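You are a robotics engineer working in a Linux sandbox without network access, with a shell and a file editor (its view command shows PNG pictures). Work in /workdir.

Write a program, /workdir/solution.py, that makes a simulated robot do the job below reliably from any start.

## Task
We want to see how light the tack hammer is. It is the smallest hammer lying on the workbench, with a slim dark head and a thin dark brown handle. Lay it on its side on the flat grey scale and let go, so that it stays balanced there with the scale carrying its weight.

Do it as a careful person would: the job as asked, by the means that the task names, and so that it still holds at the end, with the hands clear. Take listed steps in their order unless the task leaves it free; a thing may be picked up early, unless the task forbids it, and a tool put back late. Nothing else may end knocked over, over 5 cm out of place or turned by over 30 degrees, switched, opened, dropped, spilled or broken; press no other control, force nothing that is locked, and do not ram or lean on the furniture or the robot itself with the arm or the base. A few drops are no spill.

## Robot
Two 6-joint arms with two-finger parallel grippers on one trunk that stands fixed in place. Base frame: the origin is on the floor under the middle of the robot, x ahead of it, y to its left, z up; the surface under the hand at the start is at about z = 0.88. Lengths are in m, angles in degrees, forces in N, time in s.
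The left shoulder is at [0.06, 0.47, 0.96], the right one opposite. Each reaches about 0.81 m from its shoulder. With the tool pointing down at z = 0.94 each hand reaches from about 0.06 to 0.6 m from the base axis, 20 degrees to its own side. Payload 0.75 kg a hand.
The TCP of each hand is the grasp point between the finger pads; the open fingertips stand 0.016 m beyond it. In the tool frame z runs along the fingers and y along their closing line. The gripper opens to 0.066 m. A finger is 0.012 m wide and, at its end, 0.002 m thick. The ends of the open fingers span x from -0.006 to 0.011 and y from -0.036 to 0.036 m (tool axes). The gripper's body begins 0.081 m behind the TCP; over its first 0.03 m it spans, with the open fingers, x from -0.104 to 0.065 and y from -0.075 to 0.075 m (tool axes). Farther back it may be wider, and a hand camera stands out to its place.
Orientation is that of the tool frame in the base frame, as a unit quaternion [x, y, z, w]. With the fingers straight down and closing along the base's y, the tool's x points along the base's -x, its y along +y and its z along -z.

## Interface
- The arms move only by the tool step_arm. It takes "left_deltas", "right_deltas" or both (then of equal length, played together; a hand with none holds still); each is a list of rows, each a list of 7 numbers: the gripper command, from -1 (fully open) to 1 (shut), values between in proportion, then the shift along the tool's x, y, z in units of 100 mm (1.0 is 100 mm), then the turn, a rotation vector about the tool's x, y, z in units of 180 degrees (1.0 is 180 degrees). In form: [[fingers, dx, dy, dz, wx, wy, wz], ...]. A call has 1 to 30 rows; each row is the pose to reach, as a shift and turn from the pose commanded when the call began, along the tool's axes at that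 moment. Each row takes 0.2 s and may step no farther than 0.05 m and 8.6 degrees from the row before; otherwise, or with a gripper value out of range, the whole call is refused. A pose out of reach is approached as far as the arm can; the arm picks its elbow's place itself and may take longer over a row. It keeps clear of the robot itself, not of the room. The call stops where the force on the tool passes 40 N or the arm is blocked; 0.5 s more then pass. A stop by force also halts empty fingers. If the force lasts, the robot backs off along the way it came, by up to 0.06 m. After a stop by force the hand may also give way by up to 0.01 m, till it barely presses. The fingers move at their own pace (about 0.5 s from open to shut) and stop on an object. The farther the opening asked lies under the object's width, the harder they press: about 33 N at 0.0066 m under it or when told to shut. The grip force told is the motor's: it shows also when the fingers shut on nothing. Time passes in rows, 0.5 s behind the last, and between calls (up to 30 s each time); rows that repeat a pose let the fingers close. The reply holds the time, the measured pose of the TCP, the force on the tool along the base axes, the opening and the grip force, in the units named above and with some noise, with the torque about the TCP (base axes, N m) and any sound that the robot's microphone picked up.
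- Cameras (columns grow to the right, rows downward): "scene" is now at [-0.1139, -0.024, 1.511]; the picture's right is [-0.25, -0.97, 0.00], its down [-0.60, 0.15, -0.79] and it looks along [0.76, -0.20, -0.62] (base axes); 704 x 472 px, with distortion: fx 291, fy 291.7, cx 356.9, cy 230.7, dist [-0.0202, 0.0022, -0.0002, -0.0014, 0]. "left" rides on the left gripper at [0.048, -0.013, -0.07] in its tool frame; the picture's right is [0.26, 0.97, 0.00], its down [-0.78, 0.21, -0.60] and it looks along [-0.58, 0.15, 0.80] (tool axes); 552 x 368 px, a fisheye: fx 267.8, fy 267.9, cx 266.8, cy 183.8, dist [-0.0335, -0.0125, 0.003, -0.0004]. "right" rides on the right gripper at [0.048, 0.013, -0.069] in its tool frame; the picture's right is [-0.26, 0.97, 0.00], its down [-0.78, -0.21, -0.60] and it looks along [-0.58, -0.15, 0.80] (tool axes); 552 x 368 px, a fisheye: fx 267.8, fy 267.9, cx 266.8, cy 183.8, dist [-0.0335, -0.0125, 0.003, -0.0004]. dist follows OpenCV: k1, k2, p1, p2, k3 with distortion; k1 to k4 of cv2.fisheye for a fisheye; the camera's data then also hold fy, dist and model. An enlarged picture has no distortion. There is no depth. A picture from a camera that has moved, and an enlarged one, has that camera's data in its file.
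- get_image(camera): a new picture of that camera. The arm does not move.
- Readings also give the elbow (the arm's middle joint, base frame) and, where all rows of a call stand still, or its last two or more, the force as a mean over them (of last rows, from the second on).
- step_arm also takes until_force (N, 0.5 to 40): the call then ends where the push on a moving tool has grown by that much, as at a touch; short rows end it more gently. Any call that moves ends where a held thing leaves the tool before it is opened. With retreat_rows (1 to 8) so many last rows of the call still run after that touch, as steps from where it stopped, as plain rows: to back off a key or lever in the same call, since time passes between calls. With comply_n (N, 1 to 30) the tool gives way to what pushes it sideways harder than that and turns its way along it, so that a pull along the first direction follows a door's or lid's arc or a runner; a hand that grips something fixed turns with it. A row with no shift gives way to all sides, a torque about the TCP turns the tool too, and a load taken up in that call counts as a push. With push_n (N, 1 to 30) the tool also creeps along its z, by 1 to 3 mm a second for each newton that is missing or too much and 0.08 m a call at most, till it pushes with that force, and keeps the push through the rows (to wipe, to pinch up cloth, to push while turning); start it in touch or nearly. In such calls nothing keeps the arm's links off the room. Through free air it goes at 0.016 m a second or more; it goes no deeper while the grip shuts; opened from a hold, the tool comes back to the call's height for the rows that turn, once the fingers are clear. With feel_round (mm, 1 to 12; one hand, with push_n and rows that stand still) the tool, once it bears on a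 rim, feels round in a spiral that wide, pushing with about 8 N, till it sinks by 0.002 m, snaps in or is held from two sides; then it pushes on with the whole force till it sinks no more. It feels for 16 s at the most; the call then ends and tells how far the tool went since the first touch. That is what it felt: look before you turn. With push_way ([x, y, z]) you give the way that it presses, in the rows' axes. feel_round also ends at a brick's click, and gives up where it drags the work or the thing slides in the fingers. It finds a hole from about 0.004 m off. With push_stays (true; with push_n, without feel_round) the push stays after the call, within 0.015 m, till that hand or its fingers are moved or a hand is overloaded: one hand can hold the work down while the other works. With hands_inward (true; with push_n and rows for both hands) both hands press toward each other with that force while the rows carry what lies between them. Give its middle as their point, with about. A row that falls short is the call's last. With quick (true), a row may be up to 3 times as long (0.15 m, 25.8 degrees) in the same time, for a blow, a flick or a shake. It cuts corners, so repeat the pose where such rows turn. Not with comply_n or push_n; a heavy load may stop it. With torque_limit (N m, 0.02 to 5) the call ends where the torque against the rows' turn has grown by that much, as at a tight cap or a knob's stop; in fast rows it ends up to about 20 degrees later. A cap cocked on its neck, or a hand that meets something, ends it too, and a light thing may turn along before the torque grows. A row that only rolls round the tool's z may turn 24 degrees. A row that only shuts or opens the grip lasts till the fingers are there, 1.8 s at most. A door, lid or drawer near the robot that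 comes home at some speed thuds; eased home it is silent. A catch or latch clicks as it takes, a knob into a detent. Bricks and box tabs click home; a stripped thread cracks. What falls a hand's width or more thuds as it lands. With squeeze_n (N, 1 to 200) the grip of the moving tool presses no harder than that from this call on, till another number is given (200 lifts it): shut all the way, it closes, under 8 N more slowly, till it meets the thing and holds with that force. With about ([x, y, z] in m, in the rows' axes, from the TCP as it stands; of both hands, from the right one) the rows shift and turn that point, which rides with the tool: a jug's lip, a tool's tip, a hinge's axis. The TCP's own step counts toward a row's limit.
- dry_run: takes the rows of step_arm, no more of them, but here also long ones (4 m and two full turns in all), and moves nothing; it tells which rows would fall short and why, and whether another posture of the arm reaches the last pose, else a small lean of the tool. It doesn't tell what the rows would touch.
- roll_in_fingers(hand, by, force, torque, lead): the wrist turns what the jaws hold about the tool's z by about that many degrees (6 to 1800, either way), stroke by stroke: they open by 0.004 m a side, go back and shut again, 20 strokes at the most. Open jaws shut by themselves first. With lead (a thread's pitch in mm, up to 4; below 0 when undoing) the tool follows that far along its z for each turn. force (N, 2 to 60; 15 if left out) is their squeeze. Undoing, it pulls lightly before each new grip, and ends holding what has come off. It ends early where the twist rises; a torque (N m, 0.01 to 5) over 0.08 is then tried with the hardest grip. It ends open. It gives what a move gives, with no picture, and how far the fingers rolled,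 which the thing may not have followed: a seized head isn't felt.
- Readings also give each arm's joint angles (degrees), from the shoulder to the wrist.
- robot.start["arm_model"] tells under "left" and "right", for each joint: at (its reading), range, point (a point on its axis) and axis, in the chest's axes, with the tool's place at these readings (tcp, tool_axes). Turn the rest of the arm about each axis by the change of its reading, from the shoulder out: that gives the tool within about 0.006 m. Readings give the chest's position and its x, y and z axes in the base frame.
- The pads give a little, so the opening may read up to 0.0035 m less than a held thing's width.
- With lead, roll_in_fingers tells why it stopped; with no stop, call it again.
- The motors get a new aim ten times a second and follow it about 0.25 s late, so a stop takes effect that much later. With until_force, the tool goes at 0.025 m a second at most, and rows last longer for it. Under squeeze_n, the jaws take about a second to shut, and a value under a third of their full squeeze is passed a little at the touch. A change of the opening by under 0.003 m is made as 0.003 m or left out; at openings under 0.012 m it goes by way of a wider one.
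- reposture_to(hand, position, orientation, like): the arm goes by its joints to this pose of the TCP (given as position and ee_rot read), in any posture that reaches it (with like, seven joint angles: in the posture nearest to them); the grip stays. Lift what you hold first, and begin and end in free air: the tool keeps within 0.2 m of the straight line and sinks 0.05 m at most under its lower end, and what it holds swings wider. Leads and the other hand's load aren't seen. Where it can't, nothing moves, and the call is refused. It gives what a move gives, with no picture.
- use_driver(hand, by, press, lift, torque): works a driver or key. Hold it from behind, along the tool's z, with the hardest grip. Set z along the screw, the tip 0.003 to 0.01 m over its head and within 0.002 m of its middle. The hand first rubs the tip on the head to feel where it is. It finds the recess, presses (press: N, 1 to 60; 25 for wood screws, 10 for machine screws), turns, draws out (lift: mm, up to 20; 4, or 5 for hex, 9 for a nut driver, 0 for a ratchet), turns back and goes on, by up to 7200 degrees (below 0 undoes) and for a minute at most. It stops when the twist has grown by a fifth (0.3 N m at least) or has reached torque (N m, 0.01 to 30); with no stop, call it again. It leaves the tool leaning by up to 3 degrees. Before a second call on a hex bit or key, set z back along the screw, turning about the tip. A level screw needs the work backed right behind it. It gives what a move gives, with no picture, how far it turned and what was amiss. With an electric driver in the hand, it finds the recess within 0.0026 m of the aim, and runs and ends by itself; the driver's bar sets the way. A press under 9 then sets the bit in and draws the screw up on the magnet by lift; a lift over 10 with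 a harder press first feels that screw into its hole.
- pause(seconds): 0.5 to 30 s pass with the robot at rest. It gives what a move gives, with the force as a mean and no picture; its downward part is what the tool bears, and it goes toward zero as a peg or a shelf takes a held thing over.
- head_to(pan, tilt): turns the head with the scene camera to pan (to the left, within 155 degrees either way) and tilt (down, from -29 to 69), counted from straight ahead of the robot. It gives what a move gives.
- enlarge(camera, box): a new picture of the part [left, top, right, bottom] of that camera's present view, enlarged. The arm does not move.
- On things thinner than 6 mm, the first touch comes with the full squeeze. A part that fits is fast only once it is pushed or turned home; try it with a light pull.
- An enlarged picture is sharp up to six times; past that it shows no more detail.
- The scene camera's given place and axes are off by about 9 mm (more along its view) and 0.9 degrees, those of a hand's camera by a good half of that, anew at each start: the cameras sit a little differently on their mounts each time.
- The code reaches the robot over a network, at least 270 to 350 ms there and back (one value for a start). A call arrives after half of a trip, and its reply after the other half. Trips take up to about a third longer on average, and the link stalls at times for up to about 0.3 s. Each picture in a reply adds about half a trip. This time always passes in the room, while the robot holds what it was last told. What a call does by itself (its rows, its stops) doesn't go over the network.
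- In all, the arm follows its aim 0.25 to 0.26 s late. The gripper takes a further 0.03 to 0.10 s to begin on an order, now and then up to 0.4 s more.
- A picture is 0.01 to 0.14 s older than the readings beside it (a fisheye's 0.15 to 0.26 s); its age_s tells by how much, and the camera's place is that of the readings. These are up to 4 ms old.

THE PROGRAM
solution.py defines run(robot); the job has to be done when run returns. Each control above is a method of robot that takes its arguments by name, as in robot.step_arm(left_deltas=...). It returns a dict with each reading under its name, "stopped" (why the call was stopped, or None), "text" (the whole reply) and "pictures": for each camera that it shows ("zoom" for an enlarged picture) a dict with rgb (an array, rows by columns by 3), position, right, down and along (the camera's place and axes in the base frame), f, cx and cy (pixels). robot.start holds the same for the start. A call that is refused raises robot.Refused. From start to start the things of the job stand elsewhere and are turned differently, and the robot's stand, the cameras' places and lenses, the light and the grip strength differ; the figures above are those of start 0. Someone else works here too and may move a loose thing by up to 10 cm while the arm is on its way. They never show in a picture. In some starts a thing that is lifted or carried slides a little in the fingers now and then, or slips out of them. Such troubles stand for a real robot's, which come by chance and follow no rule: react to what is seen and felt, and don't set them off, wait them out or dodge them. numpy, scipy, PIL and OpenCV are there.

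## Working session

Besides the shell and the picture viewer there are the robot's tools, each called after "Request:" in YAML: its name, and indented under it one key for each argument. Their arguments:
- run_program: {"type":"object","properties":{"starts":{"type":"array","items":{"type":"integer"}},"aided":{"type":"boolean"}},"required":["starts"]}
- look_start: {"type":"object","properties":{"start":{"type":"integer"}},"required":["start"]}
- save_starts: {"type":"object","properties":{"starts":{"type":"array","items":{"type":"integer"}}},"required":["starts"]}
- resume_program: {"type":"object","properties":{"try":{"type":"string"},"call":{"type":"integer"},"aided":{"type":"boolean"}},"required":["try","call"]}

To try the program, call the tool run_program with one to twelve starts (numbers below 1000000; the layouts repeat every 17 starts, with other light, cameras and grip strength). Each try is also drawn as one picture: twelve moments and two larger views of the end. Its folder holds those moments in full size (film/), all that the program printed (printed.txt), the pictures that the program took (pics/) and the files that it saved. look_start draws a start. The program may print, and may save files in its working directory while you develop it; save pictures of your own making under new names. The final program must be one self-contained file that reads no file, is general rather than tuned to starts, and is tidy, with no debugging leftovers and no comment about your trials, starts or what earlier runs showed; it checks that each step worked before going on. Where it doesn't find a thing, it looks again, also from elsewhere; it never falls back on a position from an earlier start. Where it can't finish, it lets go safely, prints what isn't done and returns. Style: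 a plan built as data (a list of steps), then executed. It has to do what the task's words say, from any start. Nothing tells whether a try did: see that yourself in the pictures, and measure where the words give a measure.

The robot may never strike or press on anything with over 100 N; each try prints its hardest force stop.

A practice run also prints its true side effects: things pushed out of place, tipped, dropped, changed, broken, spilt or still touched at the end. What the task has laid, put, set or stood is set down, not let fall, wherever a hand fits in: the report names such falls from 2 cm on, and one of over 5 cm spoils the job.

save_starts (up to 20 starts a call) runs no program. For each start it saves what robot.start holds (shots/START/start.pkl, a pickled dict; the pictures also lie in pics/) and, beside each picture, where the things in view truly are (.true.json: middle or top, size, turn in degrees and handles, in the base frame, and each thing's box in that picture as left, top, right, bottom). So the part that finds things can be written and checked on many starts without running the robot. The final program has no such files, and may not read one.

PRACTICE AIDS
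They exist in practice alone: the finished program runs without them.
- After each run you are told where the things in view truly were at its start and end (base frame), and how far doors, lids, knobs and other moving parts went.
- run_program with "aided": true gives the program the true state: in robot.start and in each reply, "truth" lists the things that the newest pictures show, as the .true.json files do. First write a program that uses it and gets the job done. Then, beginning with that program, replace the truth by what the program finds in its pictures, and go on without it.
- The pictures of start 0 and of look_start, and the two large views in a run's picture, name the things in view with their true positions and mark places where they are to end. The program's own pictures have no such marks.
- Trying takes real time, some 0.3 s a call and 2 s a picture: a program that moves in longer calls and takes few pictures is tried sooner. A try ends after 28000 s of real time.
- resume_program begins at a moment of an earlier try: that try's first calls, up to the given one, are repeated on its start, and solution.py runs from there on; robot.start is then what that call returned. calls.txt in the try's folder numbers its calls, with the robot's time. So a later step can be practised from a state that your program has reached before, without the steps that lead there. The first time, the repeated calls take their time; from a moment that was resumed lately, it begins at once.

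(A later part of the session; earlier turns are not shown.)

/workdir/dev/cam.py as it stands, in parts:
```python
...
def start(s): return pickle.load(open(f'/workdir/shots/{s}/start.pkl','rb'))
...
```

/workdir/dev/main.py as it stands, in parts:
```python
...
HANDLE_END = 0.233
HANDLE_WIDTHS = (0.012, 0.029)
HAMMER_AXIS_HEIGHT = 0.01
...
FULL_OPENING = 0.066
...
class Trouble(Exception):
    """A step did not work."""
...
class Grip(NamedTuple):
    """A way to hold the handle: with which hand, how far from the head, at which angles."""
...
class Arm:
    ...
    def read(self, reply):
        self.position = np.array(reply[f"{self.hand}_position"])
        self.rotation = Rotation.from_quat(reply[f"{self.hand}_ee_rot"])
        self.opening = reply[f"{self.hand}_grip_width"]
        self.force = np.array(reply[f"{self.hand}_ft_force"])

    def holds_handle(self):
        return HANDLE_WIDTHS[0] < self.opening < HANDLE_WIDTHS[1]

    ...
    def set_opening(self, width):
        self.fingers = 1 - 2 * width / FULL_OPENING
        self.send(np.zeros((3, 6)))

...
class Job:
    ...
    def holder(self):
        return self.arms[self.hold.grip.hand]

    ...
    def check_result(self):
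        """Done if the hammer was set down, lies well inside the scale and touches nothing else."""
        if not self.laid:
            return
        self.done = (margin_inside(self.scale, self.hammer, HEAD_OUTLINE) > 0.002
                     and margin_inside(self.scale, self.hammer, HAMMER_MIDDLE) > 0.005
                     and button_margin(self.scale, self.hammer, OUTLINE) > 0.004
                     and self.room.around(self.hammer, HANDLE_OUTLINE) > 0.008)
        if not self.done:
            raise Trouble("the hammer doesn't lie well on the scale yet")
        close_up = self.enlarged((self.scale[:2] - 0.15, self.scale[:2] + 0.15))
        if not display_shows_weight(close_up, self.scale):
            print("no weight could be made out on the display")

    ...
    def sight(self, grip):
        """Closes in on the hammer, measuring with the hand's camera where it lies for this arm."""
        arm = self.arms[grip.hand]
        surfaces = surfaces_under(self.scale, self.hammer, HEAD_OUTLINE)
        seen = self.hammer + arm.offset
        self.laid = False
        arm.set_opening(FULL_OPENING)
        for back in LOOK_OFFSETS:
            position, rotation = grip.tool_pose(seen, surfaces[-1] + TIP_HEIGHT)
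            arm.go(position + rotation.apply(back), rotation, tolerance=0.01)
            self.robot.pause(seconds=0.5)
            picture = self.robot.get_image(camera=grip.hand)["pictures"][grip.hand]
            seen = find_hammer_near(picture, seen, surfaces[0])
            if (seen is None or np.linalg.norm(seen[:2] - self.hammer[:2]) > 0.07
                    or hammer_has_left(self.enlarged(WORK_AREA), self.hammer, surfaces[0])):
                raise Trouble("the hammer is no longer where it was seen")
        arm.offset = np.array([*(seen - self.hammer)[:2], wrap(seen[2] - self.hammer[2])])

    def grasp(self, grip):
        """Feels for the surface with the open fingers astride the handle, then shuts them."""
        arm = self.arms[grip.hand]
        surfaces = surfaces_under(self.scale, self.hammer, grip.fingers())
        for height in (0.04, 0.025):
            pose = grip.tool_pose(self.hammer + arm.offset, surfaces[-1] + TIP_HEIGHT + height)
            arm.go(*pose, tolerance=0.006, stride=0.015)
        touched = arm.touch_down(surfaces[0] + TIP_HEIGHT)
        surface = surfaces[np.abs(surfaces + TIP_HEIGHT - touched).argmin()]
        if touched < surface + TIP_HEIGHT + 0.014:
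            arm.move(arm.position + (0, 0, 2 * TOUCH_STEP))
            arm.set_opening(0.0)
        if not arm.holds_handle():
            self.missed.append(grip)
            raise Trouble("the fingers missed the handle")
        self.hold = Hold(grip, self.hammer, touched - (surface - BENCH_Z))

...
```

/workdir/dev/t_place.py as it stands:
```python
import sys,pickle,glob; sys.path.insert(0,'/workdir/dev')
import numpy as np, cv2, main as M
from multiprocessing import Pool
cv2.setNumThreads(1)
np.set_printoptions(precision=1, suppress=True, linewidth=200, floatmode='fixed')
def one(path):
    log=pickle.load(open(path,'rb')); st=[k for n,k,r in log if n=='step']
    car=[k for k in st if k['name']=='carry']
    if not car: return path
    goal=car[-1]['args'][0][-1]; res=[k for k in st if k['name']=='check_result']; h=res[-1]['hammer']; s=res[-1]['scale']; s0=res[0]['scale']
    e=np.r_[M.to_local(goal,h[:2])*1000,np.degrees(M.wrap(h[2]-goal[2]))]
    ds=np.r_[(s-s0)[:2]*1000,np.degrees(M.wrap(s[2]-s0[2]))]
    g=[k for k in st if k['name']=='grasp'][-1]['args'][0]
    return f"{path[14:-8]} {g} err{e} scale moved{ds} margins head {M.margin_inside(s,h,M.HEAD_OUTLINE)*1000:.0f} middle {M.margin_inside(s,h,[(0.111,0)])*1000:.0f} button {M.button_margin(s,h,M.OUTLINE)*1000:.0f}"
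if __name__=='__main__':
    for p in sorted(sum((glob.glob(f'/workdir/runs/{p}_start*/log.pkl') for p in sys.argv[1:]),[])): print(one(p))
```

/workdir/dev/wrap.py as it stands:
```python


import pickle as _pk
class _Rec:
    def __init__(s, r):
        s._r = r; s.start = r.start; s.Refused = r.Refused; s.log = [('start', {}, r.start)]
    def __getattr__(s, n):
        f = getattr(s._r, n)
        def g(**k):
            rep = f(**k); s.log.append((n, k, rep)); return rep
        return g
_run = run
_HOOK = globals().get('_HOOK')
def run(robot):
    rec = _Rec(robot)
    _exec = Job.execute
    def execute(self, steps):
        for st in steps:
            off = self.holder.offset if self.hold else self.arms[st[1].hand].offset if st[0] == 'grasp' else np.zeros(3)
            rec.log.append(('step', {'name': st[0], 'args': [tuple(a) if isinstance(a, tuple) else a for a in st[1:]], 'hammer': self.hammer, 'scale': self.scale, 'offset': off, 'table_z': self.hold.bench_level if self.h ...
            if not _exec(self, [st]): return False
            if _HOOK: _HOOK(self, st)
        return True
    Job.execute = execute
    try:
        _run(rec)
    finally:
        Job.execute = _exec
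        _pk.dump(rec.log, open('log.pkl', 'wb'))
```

```bash
cd /workdir && python dev/t_dip2.py 009; python dev/t_place.py 009; python dev/trace.py 009_start226 lift,carry,check_scale,set_down,sight,survey | cut -c1-150 | awk 'NR>38 && NR<78'
```

```text
190 dr Fr0 Fz0 cmdz ez z spare Fr1
009_start228 64 [ -6.1  24.1   0.7   4.9 -12.2  32.8  41.4  34.0]
009_start230 69 [ -4.9   1.1  -2.1   1.7 -12.4  32.6  45.6  24.7]
009_start235 57 [ -4.5  17.5   1.7   3.4 -10.4  34.6  52.6  24.6]
dr -50..-15 | n  3 -17.0 [ -23,-11] |                       | n  1   5.4 [   5,  5] |                       | n 14   0.9 [  -0,  2]
dr -15.. -8 | n  1 -21.9 [ -22,-22] |                       | n  5   5.9 [   5,  7] |                       | n 11   0.4 [  -0,  1]
dr  -8.. -3 | n  1 -12.6 [ -13,-13] | n  1  -7.2 [  -7, -7] | n  3  -0.9 [ -12,  6] |                       | n 22  -1.1 [ -12,  1]
dr  -3..  3 | n 10  -0.8 [  -7,  2] | n  1   5.0 [   5,  5] | n  4   4.7 [   4,  6] | n  3   2.4 [   0,  4] | n 27   0.8 [  -1,  6]
dr   3..  8 | n 36   0.3 [  -1,  9] | n  4  10.7 [   6, 19] | n  1   6.5 [   6,  6] | n  1  11.6 [  12, 12] | n  4   5.7 [   2, 11]
dr   8.. 15 | n 23   0.2 [  -2,  4] |                       | n  1  15.2 [  15, 15] |                       |                      
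dr  15.. 50 | n 11  -0.1 [  -1,  1] | n  1   7.9 [   8,  8] |                       |                       | n  1   8.7 [   9,  9]
009_start222 ('left', 0.04, 30, 0) err[ 7.1 -1.5 -1.2] scale moved[ 0.1 -0.7 -0.1] margins head 31 middle 42 button 80
009_start223 ('left', 0.04, 35, 0) err[ 0.9  6.6 -3.1] scale moved[-0.0 -0.1  0.0] margins head 21 middle 26 button 58
009_start226 ('right', 0.04, 35, 8) err[-4.0  1.6 -0.2] scale moved[-0.2 -0.1  0.4] margins head 25 middle 40 button 83
009_start227 ('right', 0.04, 30, 0) err[ -3.2 -17.1   0.4] scale moved[ 0.2 -0.2 -0.1] margins head 10 middle 34 button 42
009_start228 ('left', 0.04, 30, 0) err[ 5.5 -8.4 -1.1] scale moved[ 0.2 -0.3 -0.0] margins head 26 middle 16 button 66
009_start229 ('left', 0.04, 20, 0) err[-1.7 10.3 -1.5] scale moved[1.1 0.0 0.1] margins head 20 middle 28 button 72
009_start230 ('left', 0.04, 25, 0) err[-0.8 -1.4 -1.1] scale moved[ 0.1 -0.1 -0.0] margins head 23 middle 25 button 62
009_start235 ('left', 0.04, 30, 0) err[ 2.4  9.2 -1.2] scale moved[ 0.3 -0.0 -0.0] margins head 23 middle 20 button 76
58 76 l n3 cmd[ 3.4  2.9 -4.1] got[3.9 1.7 0.9] p[359   4 949] e[-50   0 -21] F[ 3 -2 -3] w16.9  
59 78 l n3 cmd[ 3.1  4.6 -5.0] got[ 3.4  3.8 -0.2] p[362   8 948] e[-44   0 -21] F[ 0  3 -3] w16.9  
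60 79 l n3 cmd[ 2.8  4.6 -4.8] got[ 1.3  5.3 -0.4] p[364  13 948] e[-36   0 -20] F[-7 14 -5] w16.9  
61 80 l n3 cmd[ 4.2  3.4 -4.4] got[ 4.8  4.0 -3.0] p[368  17 945] e[-29   0 -20] F[-8 15 -4] w16.9  
62 82 l n3 cmd[ 1.5  3.9 -1.4] got[ 1.3  4.1 -1.4] p[370  21 944] e[-22   0 -19] F[-7 15 -4] w16.9  
63 83 l n3 cmd[1.8 4.4 0.0] got[1.2 4.5 0.2] p[371  26 944] e[-15   0 -20] F[-9 18 -5] w16.9  
64 85 l n3 cmd[ 1.6  4.7 -0.2] got[ 0.9  3.8 -0.4] p[372  29 944] e[ -8   0 -20] F[-7 14 -4] w16.9  
65 86 l n3 cmd[1.1 5.8 0.2] got[ 1.8  5.8 -0.5] p[374  35 943] e[ -1   0 -20] F[-8 18 -5] w16.9  
66 88 l n3 cmd[-0.9  5.0  0.7] got[0.4 4.3 2.7] p[374  40 946] e[  6   0 -20] F[2 1 0] w0.0 STOP 
== survey [] off [0.0 0.0 0.0] tz 0.0
67 90 l n3 cmd[0.0 0.0 0.0] got[ 0.2 -0.4 -0.5] p[374  39 945] e[  6   0 -20] F[ 4 -9  3] w49.7  
68 91 l n2 cmd[-0.0  0.0 11.8] got[-0.6  1.7  4.7] p[374  41 950] e[  6   0 -20] F[-3  7 -6] w49.7  
69 92 l n1 cmd[-0.0 -0.0  7.1] got[ 0.2 -0.4  7.0] p[374  40 957] e[  6   0 -20] F[-3  7 -6] w49.7  
70 94 l n3 cmd[-57.9  -6.5  42.5] got[-56.7  -7.6  36.1] p[317  33 993] e[  6   1 -20] F[  6 -13  -2] w49.7  
71 97 l n12 cmd[-37.1 387.2  87.0] got[-38.0 389.7  90.5] p[ 279  422 1084] e[ 0 -2  0] F[ 7 -2 -2] w49.7  
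== sight [('right', 0.04, 35, 8)] off [0.0 0.0 0.0] tz 0.0
75 103 r n3 cmd[0.0 0.0 0.0] got[-0.1  0.0  0.0] p[ 280 -421 1080] e[0 1 0] F[1 0 1] w66.0  
76 107 r n17 cmd[  16.7  471.1 -114.7] got[  18.1  470.3 -119.7] p[298  49 960] e[  0   7 -35] F[ -4 -19  -3] w66.0  
80 111 r n2 cmd[ 11.0  -9.6 -27.0] got[  7.8  -9.1 -22.1] p[307  42 938] e[ -4   9 -35] F[-1  4  6] w66.0  
== lift [] off [-25.9 -18.0  -5.3] tz 0.8936
102 136 r n5 cmd[-0.0  0.0 43.5] got[-2.0 -1.6 15.4] p[366  36 908] e[ -5   6 -34] F[-2 -3 -9] w16.9  
103 138 r n3 cmd[-0.0 -0.0 28.1] got[ 0.4  0.2 21.3] p[366  36 929] e[ -6   5 -34] F[  0   1 -11] w16.9  
== carry [] off [-25.9 -18.0  -5.3] tz 0.8936
104 139 r n2 cmd[  6.8 -22.9   9.8] got[  5.7 -20.7  15.2] p[372  15 944] e[ -5   8 -35] F[ 9 23 -2] w16.9  
105 140 r n2 cmd[  7.5 -26.9  -5.4] got[  8.4 -27.8  -4.7] p[380 -13 939] e[ -6   8 -35] F[ 8 20 -3] w16.9  
106 142 r n2 cmd[  5.4 -23.8  -0.7] got[  5.8 -23.6  -0.3] p[386 -36 939] e[ -5   8 -35] F[ 9 18 -5] w16.9  
107 143 r n2 cmd[  6.0 -24.9  -0.4] got[  7.0 -24.6   1.9] p[393 -61 941] e[ -5   8 -35] F[ 9 19 -4] w16.9  
108 144 r n2 cmd[  5.4 -25.0  -2.3] got[  4.7 -25.4  -2.3] p[398 -86 939] e[ -6   8 -35] F[ 8 17 -5] w16.9  
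109 145 r n2 cmd[-3.5 -8.0 -0.0] got[-3.2 -8.0  0.0] p[394 -94 939] e[ -1   8 -35] F[ 7 16 -5] w16.9  
110 147 r n2 cmd[-4.8 -8.3 -0.0] got[-4.3 -8.4  0.8] p[ 390 -103  939] e[  3   8 -35] F[ 9 16 -4] w16.9  
111 148 r n2 cmd[-5.1 -8.3 -0.8] got[-4.6 -8.0 -0.3] p[ 386 -111  939] e[  7   8 -35] F[10 14 -4] w16.9  
112 149 r n2 cmd[-5.3 -8.7 -0.5] got[-4.7 -8.1  0.1] p[ 381 -119  939] e[ 11   8 -35] F[ 8 15 -5] w16.9  
113 150 r n2 cmd[-5.6 -9.0 -0.6] got[-5.3 -9.9  0.6] p[ 376 -129  940] e[ 15   8 -35] F[ 8 15 -4] w16.9  
114 152 r n2 cmd[-5.5 -7.6 -1.2] got[-6.1 -8.0 -1.0] p[ 370 -137  939] e[ 19   8 -35] F[ 8 14 -5] w16.9  
115 153 r n2 cmd[-4.9 -8.2 -0.2] got[-5.0 -8.4 -0.6] p[ 364 -145  938] e[ 24   8 -35] F[ 9 13 -5] w16.9  
116 154 r n2 cmd[-5.5 -8.4  0.4] got[-6.0 -8.6  1.3] p[ 358 -154  940] e[ 27   8 -35] F[ 8 13 -4] w16.9  
117 156 r n2 cmd[-5.2 -8.6 -0.9] got[-4.5 -7.4 -1.1] p[ 354 -161  938] e[ 31   8 -35] F[10 13 -4] w16.9  
118 157 r n2 cmd[ -6.7 -10.0   0.2] got[ -7.5 -10.0   1.0] p[ 346 -171  939] e[ 36   8 -35] F[10 12 -4] w16.9  
119 158 r n2 cmd[-5.3 -9.0 -0.8] got[-4.7 -8.5 -0.7] p[ 342 -180  939] e[ 39   8 -35] F[ 9 12 -6] w16.9  
```

View /workdir/runs/009_start226/film.png

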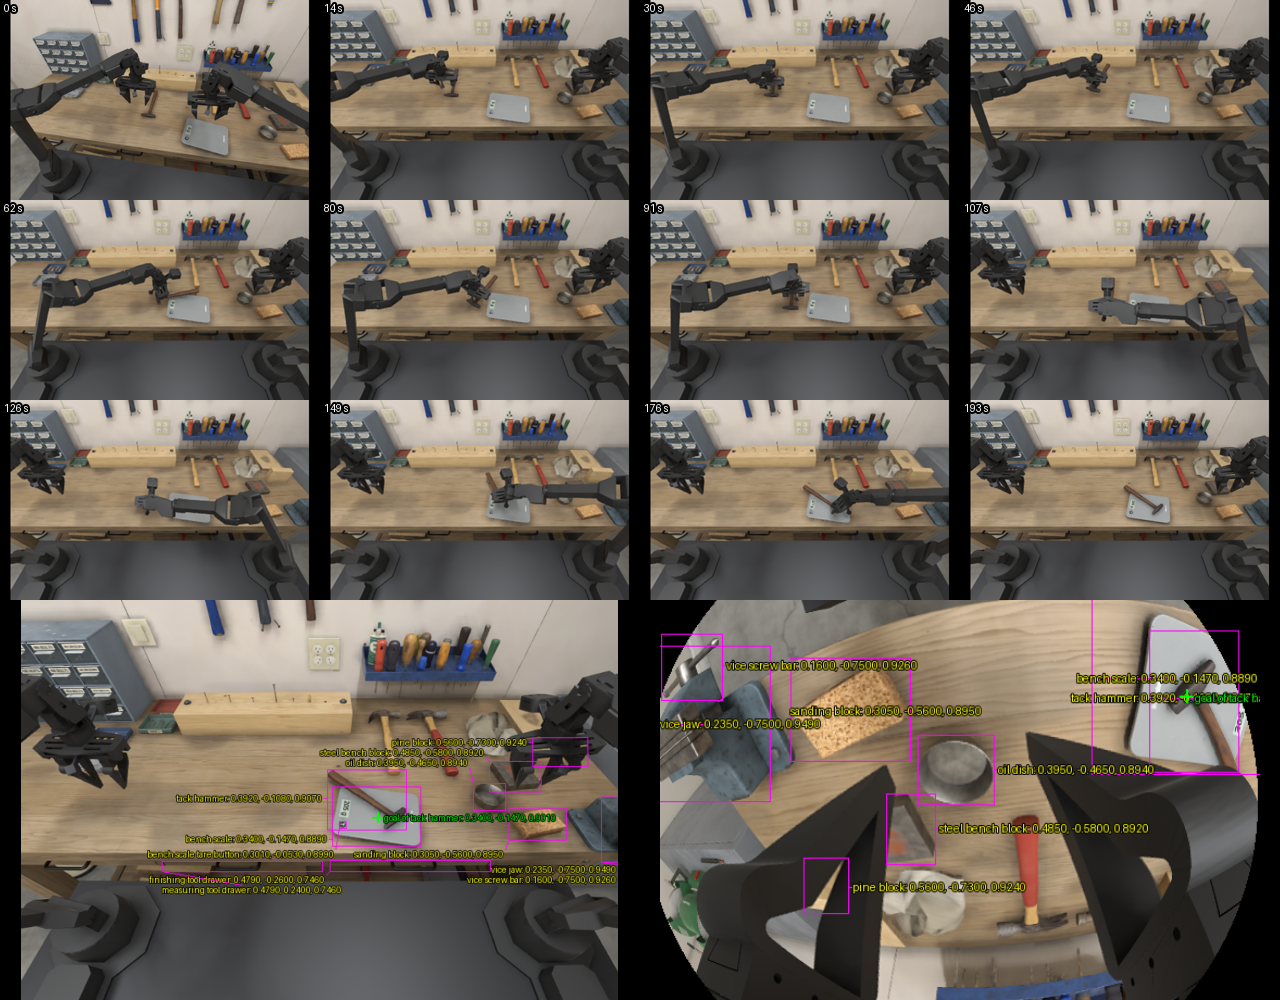

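```bash
cd /workdir && cat > dev/t_open.py <<'EOF'
import sys,pickle,glob; sys.path.insert(0,'/workdir/dev')
import numpy as np, collections
D=collections.defaultdict(list)
for path in sorted(sum((glob.glob(f'/workdir/runs/{p}*/log.pkl') for p in sys.argv[1:]),[])):
    log=pickle.load(open(path,'rb')); last=dict(log[0][2]); g=None; ws=None
    for n,k,r in log[1:]:
        if n=='step':
            if k['name']=='grasp': g=k['args'][0]; ws=None
            if k['name']=='lift' and ws is None: ws=[last[g[0]+'_grip_width']*1000]; D[g[1]].append((path[14:-8],ws))
            step=k['name']; continue
        if n=='step_arm' and step in('lift','carry') and ws is not None: ws.append(r[g[0]+'_grip_width']*1000)
        last.update(r)
for a,v in D.items():
    print(a,len(v),sorted(round(w[0],1) for n,w in v))
    for n,w in v:
        if np.ptp(w)>0.45: print('   changes',n,[round(x,1) for i,x in enumerate(w) if i==0 or abs(x-w[i-1])>0.15])
EOF
python dev/t_open.py 004 005 006 007 008 009
```

```text
0.035 7 [16.7, 16.8, 16.8, 16.9, 17.0, 17.0, 17.2]
0.04 48 [16.8, 16.8, 16.9, 16.9, 16.9, 17.0, 17.0, 17.0, 17.0, 17.0, 17.0, 17.0, 17.0, 17.0, 17.0, 17.0, 17.0, 17.0, 17.0, 17.0, 17.0, 17.1, 17.1, 17.1, 17.1, 17.1, 17.1, 17.1, 17.1, 17.1, 17.1, 17.1, 17.1, 17.1, 17.1, 17.1, 17.1, 17.1, 17.2, 17.2, 17.2, 17.2, 17.3, 17.3, 17.3, 17.3, 17.3, 17.3]
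   changes 005_start112 [17.1, 0.0]
   changes 009_start226 [16.9, 17.2, 16.9, 0.0]
0.05 12 [17.1, 17.1, 17.2, 17.3, 17.3, 17.3, 17.3, 17.3, 17.3, 17.3, 17.4, 17.4]
```

```bash
cd /workdir && sed -i 's/HANDLE_WIDTHS = (0.012, 0.029)/NECK_WIDTHS = (0.012, 0.021)/; s/HANDLE_WIDTHS\[/NECK_WIDTHS[/g' dev/main.py && grep -n "WIDTHS" dev/main.py && cat > dev/hook_fake4.py <<'EOF'


_state = {'n': 0, 'rng': None}
def _HOOK(job, step):
    if _state['rng'] is None:
        _state['rng'] = np.random.default_rng(int(abs(job.robot.start['left_position'][0]) * 1e4))
    rng = _state['rng']
    if _state['n'] == 0 and step[0] == 'sight':
        d = np.array([rng.uniform(0.03, 0.1), 0, 0]); job.hammer = job.hammer + d; print('FAKE hammer along', d.round(3)); _state['n'] += 1
        job.missed = [Grip('left', 0.04, 0, 0), Grip('left', 0.05, 0, 0)] * 3
    if step[0] == 'grasp': print(step[1], job.holder.opening)
EOF
cat dev/main.py dev/hook_fake4.py dev/wrap.py > solution.py && python -c "import solution"
```

```text
29:NECK_WIDTHS = (0.012, 0.021)
499:        return NECK_WIDTHS[0] < self.opening < NECK_WIDTHS[1]
```

Request:
run_program:
  starts: [239,241,246,247,251]

```text
start 239: the program ran to its end; ended at 146 s after 107 calls; force stops 0; side effects: none; picture: runs/010_start239/film.png
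truly, at the start (base frame, m): tack hammer middle [0.542, 0.123, 0.89], turned -90.0 degrees; bench scale middle [0.396, -0.073, 0.889], turned 80.0 degrees; bench scale tare button middle [0.49, -0.033, 0.899], slid to -0.0 (shut 0.0, open 0.002); measuring tool drawer middle [0.479, 0.19, 0.746], slid to 0.0 (shut 0.0, open 0.36); finishing tool drawer middle [0.479, -0.31, 0.746], slid to 0.0 (shut 0.0, open 0.36); oil dish middle [0.395, -0.515, 0.894], turned -90.0 degrees
truly, at the end (base frame, m): tack hammer middle [0.37, -0.111, 0.906], turned -165.0 degrees; bench scale middle [0.39, -0.11, 0.889], turned 104.0 degrees; oil dish middle [0.395, -0.515, 0.894], turned -90.0 degrees; sanding block middle [0.305, -0.61, 0.895], turned -78.0 degrees; steel bench block middle [0.485, -0.63, 0.892], turned -84.0 degrees; vice jaw middle [0.235, -0.8, 0.949], slid to 0.0 (shut 0.0, open 0.08); finishing tool drawer middle [0.479, -0.31, 0.746], slid to 0.0 (shut 0.0, open 0.36); vice screw bar middle [0.16, -0.8, 0.926], turned to 0.0 degrees (shut 0.0, open 200.0); tack tray middle [0.56, 0.7, 0.891], turned -90.0 degrees
truly, parts that move: bench scale tare button slides from 0 (shut) to 2 (open) mm: -0 at the start, -0 to -0 on the way, -0 at the end; measuring tool drawer slides from 0 (shut) to 360 (open) mm: 0 at the start, 0 to 0 on the way, 0 at the end; finishing tool drawer slides from 0 (shut) to 360 (open) mm: 0 at the start, 0 to 0 on the way, 0 at the end; vice jaw slides from 0 (shut) to 80 (open) mm: 0 at the start, 0 to 0 on the way, 0 at the end; vice screw bar turns from 0 (shut) to 200 (open) degrees: 0 at the start, 0 to 0 on the way, 0 at the end
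FAKE hammer along [0.065 0.    0.   ]
Grip(hand='left', along=0.04, tilt=25, lean=0) 0.0194
the scale has moved
the hammer doesn't lie well on the scale yet
the hammer doesn't lie well on the scale yet
the hammer doesn't lie well on the scale yet
the hammer doesn't lie well on the scale yet
the hammer doesn't lie well on the scale yet
the hammer doesn't lie well on the scale yet
the hammer doesn't lie well on the scale yet
the hammer doesn't lie well on the scale yet
the hammer doesn't lie well on the scale yet
not done: the tack hammer is not confirmed to lie on the scale

start 241: the program ran to its end; ended at 201 s after 155 calls; force stops 0; side effects: none; picture: runs/010_start241/film.png
truly, at the start (base frame, m): tack hammer middle [0.542, 0.123, 0.89], turned -90.0 degrees; bench scale middle [0.341, -0.218, 0.889], turned -177.0 degrees; bench scale tare button middle [0.281, -0.135, 0.899], slid to -0.0 (shut 0.0, open 0.002); tack tray middle [0.56, 0.7, 0.891], turned -90.0 degrees; gripping tool drawer middle [0.479, 0.69, 0.746], slid to 0.0 (shut 0.0, open 0.36); dowel middle [0.674, 0.713, 0.889], turned 89.0 degrees; dowel middle [0.674, 0.659, 0.889], turned 99.0 degrees; dowel tray middle [0.68, 0.7, 0.891], turned -90.0 degrees; dowel middle [0.686, 0.686, 0.889], turned 94.0 degrees; dowel middle [0.686, 0.74, 0.889], turned 84.0 degrees; finishing tool drawer middle [0.479, -0.31, 0.746], slid to 0.0 (shut 0.0, open 0.36); oil dish middle [0.395, -0.515, 0.894], turned -90.0 degrees
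truly, at the end (base frame, m): tack hammer middle [0.379, -0.166, 0.908], turned -29.0 degrees; bench scale middle [0.341, -0.218, 0.889], turned -177.0 degrees; oil dish middle [0.395, -0.515, 0.894], turned -90.0 degrees; sanding block middle [0.305, -0.61, 0.895], turned -78.0 degrees; bench scale tare button middle [0.281, -0.135, 0.899], slid to -0.0 (shut 0.0, open 0.002); steel bench block middle [0.485, -0.63, 0.892], turned -84.0 degrees; vice jaw middle [0.235, -0.8, 0.949], slid to 0.0 (shut 0.0, open 0.08); finishing tool drawer middle [0.479, -0.31, 0.746], slid to 0.0 (shut 0.0, open 0.36); vice screw bar middle [0.16, -0.8, 0.926], turned to 0.0 degrees (shut 0.0, open 200.0); tack tray middle [0.56, 0.7, 0.891], turned -90.0 degrees
truly, parts that move: bench scale tare button slides from 0 (shut) to 2 (open) mm: -0 at the start, -0 to -0 on the way, -0 at the end; gripping tool drawer slides from 0 (shut) to 360 (open) mm: 0 at the start, 0 to 0 on the way, 0 at the end; finishing tool drawer slides from 0 (shut) to 360 (open) mm: 0 at the start, 0 to 0 on the way, 0 at the end; measuring tool drawer slides from 0 (shut) to 360 (open) mm: 0 at the start, 0 to 0 on the way, 0 at the end; vice jaw slides from 0 (shut) to 80 (open) mm: 0 at the start, 0 to 0 on the way, 0 at the end; vice screw bar turns from 0 (shut) to 200 (open) degrees: 0 at the start, 0 to 0 on the way, 0 at the end
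FAKE hammer along [0.061 0.    0.   ]
Grip(hand='left', along=0.04, tilt=20, lean=0) 0.0201
Grip(hand='right', along=0.065, tilt=20, lean=0) 0.0175
done: the tack hammer lies on the scale

start 246: the program ran to its end; ended at 134 s after 109 calls; force stops 0; side effects: none; picture: runs/010_start246/film.png
truly, at the start (base frame, m): tack hammer middle [0.542, 0.173, 0.89], turned -90.0 degrees; bench scale middle [0.397, 0.005, 0.889], turned -85.0 degrees; bench scale tare button middle [0.317, -0.058, 0.899], slid to -0.0 (shut 0.0, open 0.002); measuring tool drawer middle [0.479, 0.24, 0.746], slid to 0.0 (shut 0.0, open 0.36); finishing tool drawer middle [0.479, -0.26, 0.746], slid to 0.0 (shut 0.0, open 0.36)
truly, at the end (base frame, m): tack hammer middle [0.407, -0.022, 0.907], turned -173.0 degrees; bench scale middle [0.397, 0.005, 0.889], turned -85.0 degrees; oil dish middle [0.395, -0.465, 0.894], turned -90.0 degrees; sanding block middle [0.305, -0.56, 0.895], turned -78.0 degrees; steel bench block middle [0.485, -0.58, 0.892], turned -84.0 degrees; vice jaw middle [0.235, -0.75, 0.949], slid to 0.0 (shut 0.0, open 0.08); vice screw bar middle [0.16, -0.75, 0.926], turned to 0.0 degrees (shut 0.0, open 200.0); bench scale tare button middle [0.317, -0.058, 0.899], slid to -0.0 (shut 0.0, open 0.002); finishing tool drawer middle [0.479, -0.26, 0.746], slid to 0.0 (shut 0.0, open 0.36); measuring tool drawer middle [0.479, 0.24, 0.746], slid to 0.0 (shut 0.0, open 0.36); pine block middle [0.56, -0.73, 0.924], turned -94.0 degrees
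truly, parts that move: bench scale tare button slides from 0 (shut) to 2 (open) mm: -0 at the start, -0 to -0 on the way, -0 at the end; measuring tool drawer slides from 0 (shut) to 360 (open) mm: 0 at the start, 0 to 0 on the way, 0 at the end; finishing tool drawer slides from 0 (shut) to 360 (open) mm: 0 at the start, 0 to 0 on the way, 0 at the end; vice jaw slides from 0 (shut) to 80 (open) mm: 0 at the start, 0 to 0 on the way, 0 at the end; vice screw bar turns from 0 (shut) to 200 (open) degrees: 0 at the start, 0 to 0 on the way, 0 at the end
FAKE hammer along [0.031 0.    0.   ]
Grip(hand='left', along=0.04, tilt=20, lean=0) 0.0174
the hammer doesn't lie well on the scale yet
the hammer doesn't lie well on the scale yet
the hammer doesn't lie well on the scale yet
the hammer doesn't lie well on the scale yet
the hammer doesn't lie well on the scale yet
the hammer doesn't lie well on the scale yet
the hammer doesn't lie well on the scale yet
the hammer doesn't lie well on the scale yet
the hammer doesn't lie well on the scale yet
the hammer doesn't lie well on the scale yet
not done: the tack hammer is not confirmed to lie on the scale

start 247: the program ran to its end; ended at 137 s after 104 calls; force stops 0; side effects: none; picture: runs/010_start247/film.png
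truly, at the start (base frame, m): tack hammer middle [0.542, 0.123, 0.89], turned -90.0 degrees; bench scale middle [0.318, -0.038, 0.889], turned -2.0 degrees; bench scale tare button middle [0.37, -0.126, 0.899], slid to -0.0 (shut 0.0, open 0.002); tack tray middle [0.56, 0.7, 0.891], turned -90.0 degrees; gripping tool drawer middle [0.479, 0.69, 0.746], slid to 0.0 (shut 0.0, open 0.36); dowel middle [0.674, 0.713, 0.889], turned 89.0 degrees; dowel middle [0.674, 0.659, 0.889], turned 99.0 degrees; dowel tray middle [0.68, 0.7, 0.891], turned -90.0 degrees; dowel middle [0.686, 0.74, 0.889], turned 84.0 degrees; dowel middle [0.686, 0.686, 0.889], turned 94.0 degrees
truly, at the end (base frame, m): tack hammer middle [0.379, -0.032, 0.907], turned -90.0 degrees; bench scale middle [0.318, -0.038, 0.889], turned -2.0 degrees; oil dish middle [0.395, -0.515, 0.894], turned -90.0 degrees; sanding block middle [0.305, -0.61, 0.895], turned -78.0 degrees; steel bench block middle [0.485, -0.63, 0.892], turned -84.0 degrees; bench scale tare button middle [0.37, -0.126, 0.899], slid to -0.0 (shut 0.0, open 0.002); vice jaw middle [0.235, -0.8, 0.949], slid to 0.0 (shut 0.0, open 0.08); finishing tool drawer middle [0.479, -0.31, 0.746], slid to 0.0 (shut 0.0, open 0.36); vice screw bar middle [0.16, -0.8, 0.926], turned to 0.0 degrees (shut 0.0, open 200.0); tack tray middle [0.56, 0.7, 0.891], turned -90.0 degrees
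truly, parts that move: bench scale tare button slides from 0 (shut) to 2 (open) mm: -0 at the start, -0 to -0 on the way, -0 at the end; gripping tool drawer slides from 0 (shut) to 360 (open) mm: 0 at the start, 0 to 0 on the way, 0 at the end; finishing tool drawer slides from 0 (shut) to 360 (open) mm: 0 at the start, 0 to 0 on the way, 0 at the end; vice jaw slides from 0 (shut) to 80 (open) mm: 0 at the start, 0 to 0 on the way, 0 at the end; vice screw bar turns from 0 (shut) to 200 (open) degrees: 0 at the start, 0 to 0 on the way, 0 at the end; measuring tool drawer slides from 0 (shut) to 360 (open) mm: 0 at the start, 0 to 0 on the way, 0 at the end
FAKE hammer along [0.089 0.    0.   ]
the fingers missed the handle
Grip(hand='left', along=0.065, tilt=25, lean=0) 0.0176
done: the tack hammer lies on the scale

start 251: the program ran to its end; ended at 135 s after 107 calls; force stops 0; side effects: none; picture: runs/010_start251/film.png
truly, at the start (base frame, m): tack hammer middle [0.542, 0.123, 0.89], turned -90.0 degrees; bench scale middle [0.441, -0.03, 0.889], turned -86.0 degrees; bench scale tare button middle [0.359, -0.091, 0.899], slid to -0.0 (shut 0.0, open 0.002); measuring tool drawer middle [0.479, 0.19, 0.746], slid to 0.0 (shut 0.0, open 0.36); half-driven nail middle [0.77, 0.27, 0.97], turned -90.0 degrees; started spike middle [0.77, 0.11, 0.991], turned -90.0 degrees; tall nail middle [0.77, 0.35, 0.982], turned -90.0 degrees
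truly, at the end (base frame, m): tack hammer middle [0.444, -0.05, 0.907], turned -172.0 degrees; bench scale middle [0.441, -0.03, 0.889], turned -86.0 degrees; oil dish middle [0.395, -0.515, 0.894], turned -90.0 degrees; sanding block middle [0.305, -0.61, 0.895], turned -78.0 degrees; steel bench block middle [0.485, -0.63, 0.892], turned -84.0 degrees; bench scale tare button middle [0.359, -0.091, 0.899], slid to -0.0 (shut 0.0, open 0.002); vice jaw middle [0.235, -0.8, 0.949], slid to 0.0 (shut 0.0, open 0.08); finishing tool drawer middle [0.479, -0.31, 0.746], slid to 0.0 (shut 0.0, open 0.36); vice screw bar middle [0.16, -0.8, 0.926], turned to 0.0 degrees (shut 0.0, open 200.0); tack tray middle [0.56, 0.7, 0.891], turned -90.0 degrees
truly, parts that move: bench scale tare button slides from 0 (shut) to 2 (open) mm: -0 at the start, -0 to -0 on the way, -0 at the end; measuring tool drawer slides from 0 (shut) to 360 (open) mm: 0 at the start, 0 to 0 on the way, 0 at the end; finishing tool drawer slides from 0 (shut) to 360 (open) mm: 0 at the start, 0 to 0 on the way, 0 at the end; vice jaw slides from 0 (shut) to 80 (open) mm: 0 at the start, 0 to 0 on the way, 0 at the end; vice screw bar turns from 0 (shut) to 200 (open) degrees: 0 at the start, 0 to 0 on the way, 0 at the end
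FAKE hammer along [0.041 0.    0.   ]
Grip(hand='left', along=0.04, tilt=30, lean=0) 0.018
the hammer doesn't lie well on the scale yet
the hammer doesn't lie well on the scale yet
the hammer doesn't lie well on the scale yet
the hammer doesn't lie well on the scale yet
the hammer doesn't lie well on the scale yet
the hammer doesn't lie well on the scale yet
the hammer doesn't lie well on the scale yet
the hammer doesn't lie well on the scale yet
the hammer doesn't lie well on the scale yet
the hammer doesn't lie well on the scale yet
not done: the tack hammer is not confirmed to lie on the scale
```

```bash
cd /workdir && python - <<'EOF'
p='dev/main.py'; s=open(p).read()
def rep(old,new):
    global s
    assert s.count(old)==1,(s.count(old),old); s=s.replace(old,new)
rep('NECK_WIDTHS = (0.012, 0.021)\n','HANDLE_WIDTHS = (0.012, 0.029)\nWIDEST_NECK = 0.0186\n')
rep('return NECK_WIDTHS[0] < self.opening < NECK_WIDTHS[1]','return HANDLE_WIDTHS[0] < self.opening < HANDLE_WIDTHS[1]')
rep('''        if not arm.holds_handle():
            self.missed.append(grip)
            raise Trouble("the fingers missed the handle")
''','''        if not arm.holds_handle() or arm.opening > WIDEST_NECK:
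            self.missed.append(grip)
            raise Trouble("the fingers missed the handle's neck")
''')
rep('''        if not self.laid:
            return
        self.done =''','''        if not self.laid:
            return
        self.laid = False
        self.done =''')
rep('''        self.laid = False
        arm.set_opening(FULL_OPENING)
''','''        arm.set_opening(FULL_OPENING)
''')
open(p,'w').write(s)
EOF
sed -i "/job.missed = /d" dev/hook_fake4.py; cat dev/main.py dev/hook_fake4.py dev/wrap.py > solution.py && python -c "import solution"; python dev/trace.py 010_start239 lift,carry | cut -c1-140
```

```text
== lift [] off [-2.1  0.1 -1.0] tz 0.8955
32 45 l n5 cmd[-0.0  0.0 42.3] got[-4.4  4.1 12.8] p[521 133 908] e[ -1   2 -23] F[-2  3 -9] w19.2  
33 47 l n3 cmd[-0.0  0.0 29.5] got[ 0.7  0.6 25.5] p[521 134 934] e[ -1   2 -23] F[ -3   2 -11] w19.2  
== carry [] off [-2.1  0.1 -1.0] tz 0.8955
34 48 l n2 cmd[-22.9  -2.6  10.5] got[-20.1  -3.0  19.1] p[501 131 953] e[ -1   0 -25] F[ 19 -16   2] w19.2  
35 50 l n3 cmd[-29.5   0.4 -12.1] got[-28.4   0.5  -8.8] p[473 132 944] e[ -1   0 -26] F[ 16 -17   0] w19.2  
36 51 l n2 cmd[-27.7  -0.1  -3.3] got[-27.3  -0.5  -2.9] p[446 131 941] e[ -1   0 -25] F[ 14 -15   0] w19.2  
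37 52 l n2 cmd[ -6.1 -15.5  -0.4] got[ -9.5 -11.3   0.7] p[436 120 942] e[ -4   0 -25] F[-6  8 -6] w19.2  
38 54 l n2 cmd[ -2.3 -20.2  -1.1] got[ -3.1 -20.9   9.7] p[433  99 951] e[ -8  -1 -26] F[-13  16  -3] w19.2  
39 55 l n2 cmd[ -5.1 -15.2 -10.8] got[ -2.5 -15.6  -9.0] p[430  83 942] e[-11   0 -25] F[-12  17  -3] w19.2  
40 56 l n2 cmd[ -8.6 -15.5  -1.8] got[-10.1 -14.4  -2.7] p[420  69 940] e[-13   0 -25] F[-11  16  -2] w19.2  
41 58 l n2 cmd[ -4.6 -17.0   0.9] got[ -4.3 -17.1   0.1] p[416  52 940] e[-17   0 -25] F[-11  18  -3] w19.2  
42 59 l n2 cmd[ -6.5 -15.8   0.8] got[ -4.1 -14.7   0.9] p[412  37 941] e[-20   0 -25] F[-12  20  -6] w19.2  
43 60 l n2 cmd[ -8.7 -16.9  -0.1] got[ -8.2 -16.3   0.1] p[404  21 941] e[-23   0 -25] F[-12  22  -5] w19.4  
44 62 l n2 cmd[ -6.9 -16.3  -0.2] got[ -7.1 -17.1  -0.5] p[397   4 940] e[-26   0 -25] F[-12  22  -5] w19.4  
45 63 l n2 cmd[ -6.4 -14.9   0.3] got[ -6.7 -15.7   0.3] p[390 -12 940] e[-29   0 -25] F[-12  24  -5] w19.4  
46 64 l n2 cmd[ -6.3 -14.9   0.0] got[ -6.1 -13.3   0.2] p[384 -25 941] e[-32   0 -25] F[-12  24  -4] w19.4  
47 65 l n2 cmd[ -7.0 -17.2  -0.2] got[ -7.3 -17.7  -0.1] p[377 -43 941] e[-35   0 -25] F[-13  26  -6] w19.4  
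48 67 l n2 cmd[ -6.5 -15.0  -0.1] got[ -5.8 -16.0  -0.7] p[371 -59 940] e[-38   0 -25] F[-14  27  -6] w19.4  
== lift [] off [-2.1  0.1 -1.0] tz 0.8955
== carry [] off [-2.1  0.1 -1.0] tz 0.8955
50 69 l n2 cmd[-12.9  -1.5  13.8] got[-12.3  -5.0  -3.7] p[358 -64 936] e[-43   0 -24] F[ 15 -27   2] w19.2  
51 71 l n2 cmd[-12.9   1.2   4.3] got[-14.2   1.9   3.1] p[344 -62 939] e[-48   0 -25] F[ 14 -26   2] w19.2  
52 72 l n2 cmd[-11.2  -2.8   1.2] got[-11.0  -3.3   1.3] p[333 -66 941] e[-52   0 -25] F[ 13 -26   0] w19.2  
53 73 l n2 cmd[-12.9  -1.3  -0.1] got[-11.3  -1.2   1.7] p[322 -67 942] e[-57   0 -25] F[ 13 -25   1] w19.2  
54 75 l n2 cmd[ 6.9 -3.3 -1.8] got[ 1.4 -2.4  7.2] p[323 -69 950] e[-61   0 -26] F[-8 18 -8] w19.2  
55 76 l n2 cmd[13.8 -3.9 -9.0] got[13.5 -4.8  0.2] p[337 -74 950] e[-65   0 -26] F[-13  23  -6] w19.2  
56 77 l n2 cmd[ 8.6 -1.9 -9.2] got[ 8.2 -2.3 -8.3] p[345 -76 941] e[-69   0 -25] F[-14  24  -6] w19.2  
57 79 l n2 cmd[ 8.6 -2.3 -0.9] got[ 8.0 -2.2 -1.6] p[353 -78 940] e[-72   0 -25] F[-16  26  -6] w19.2  
58 80 l n2 cmd[ 8.8 -2.6  0.7] got[ 8.8 -2.9  0.9] p[362 -81 941] e[-76   0 -25] F[-17  27  -6] w19.2  
```

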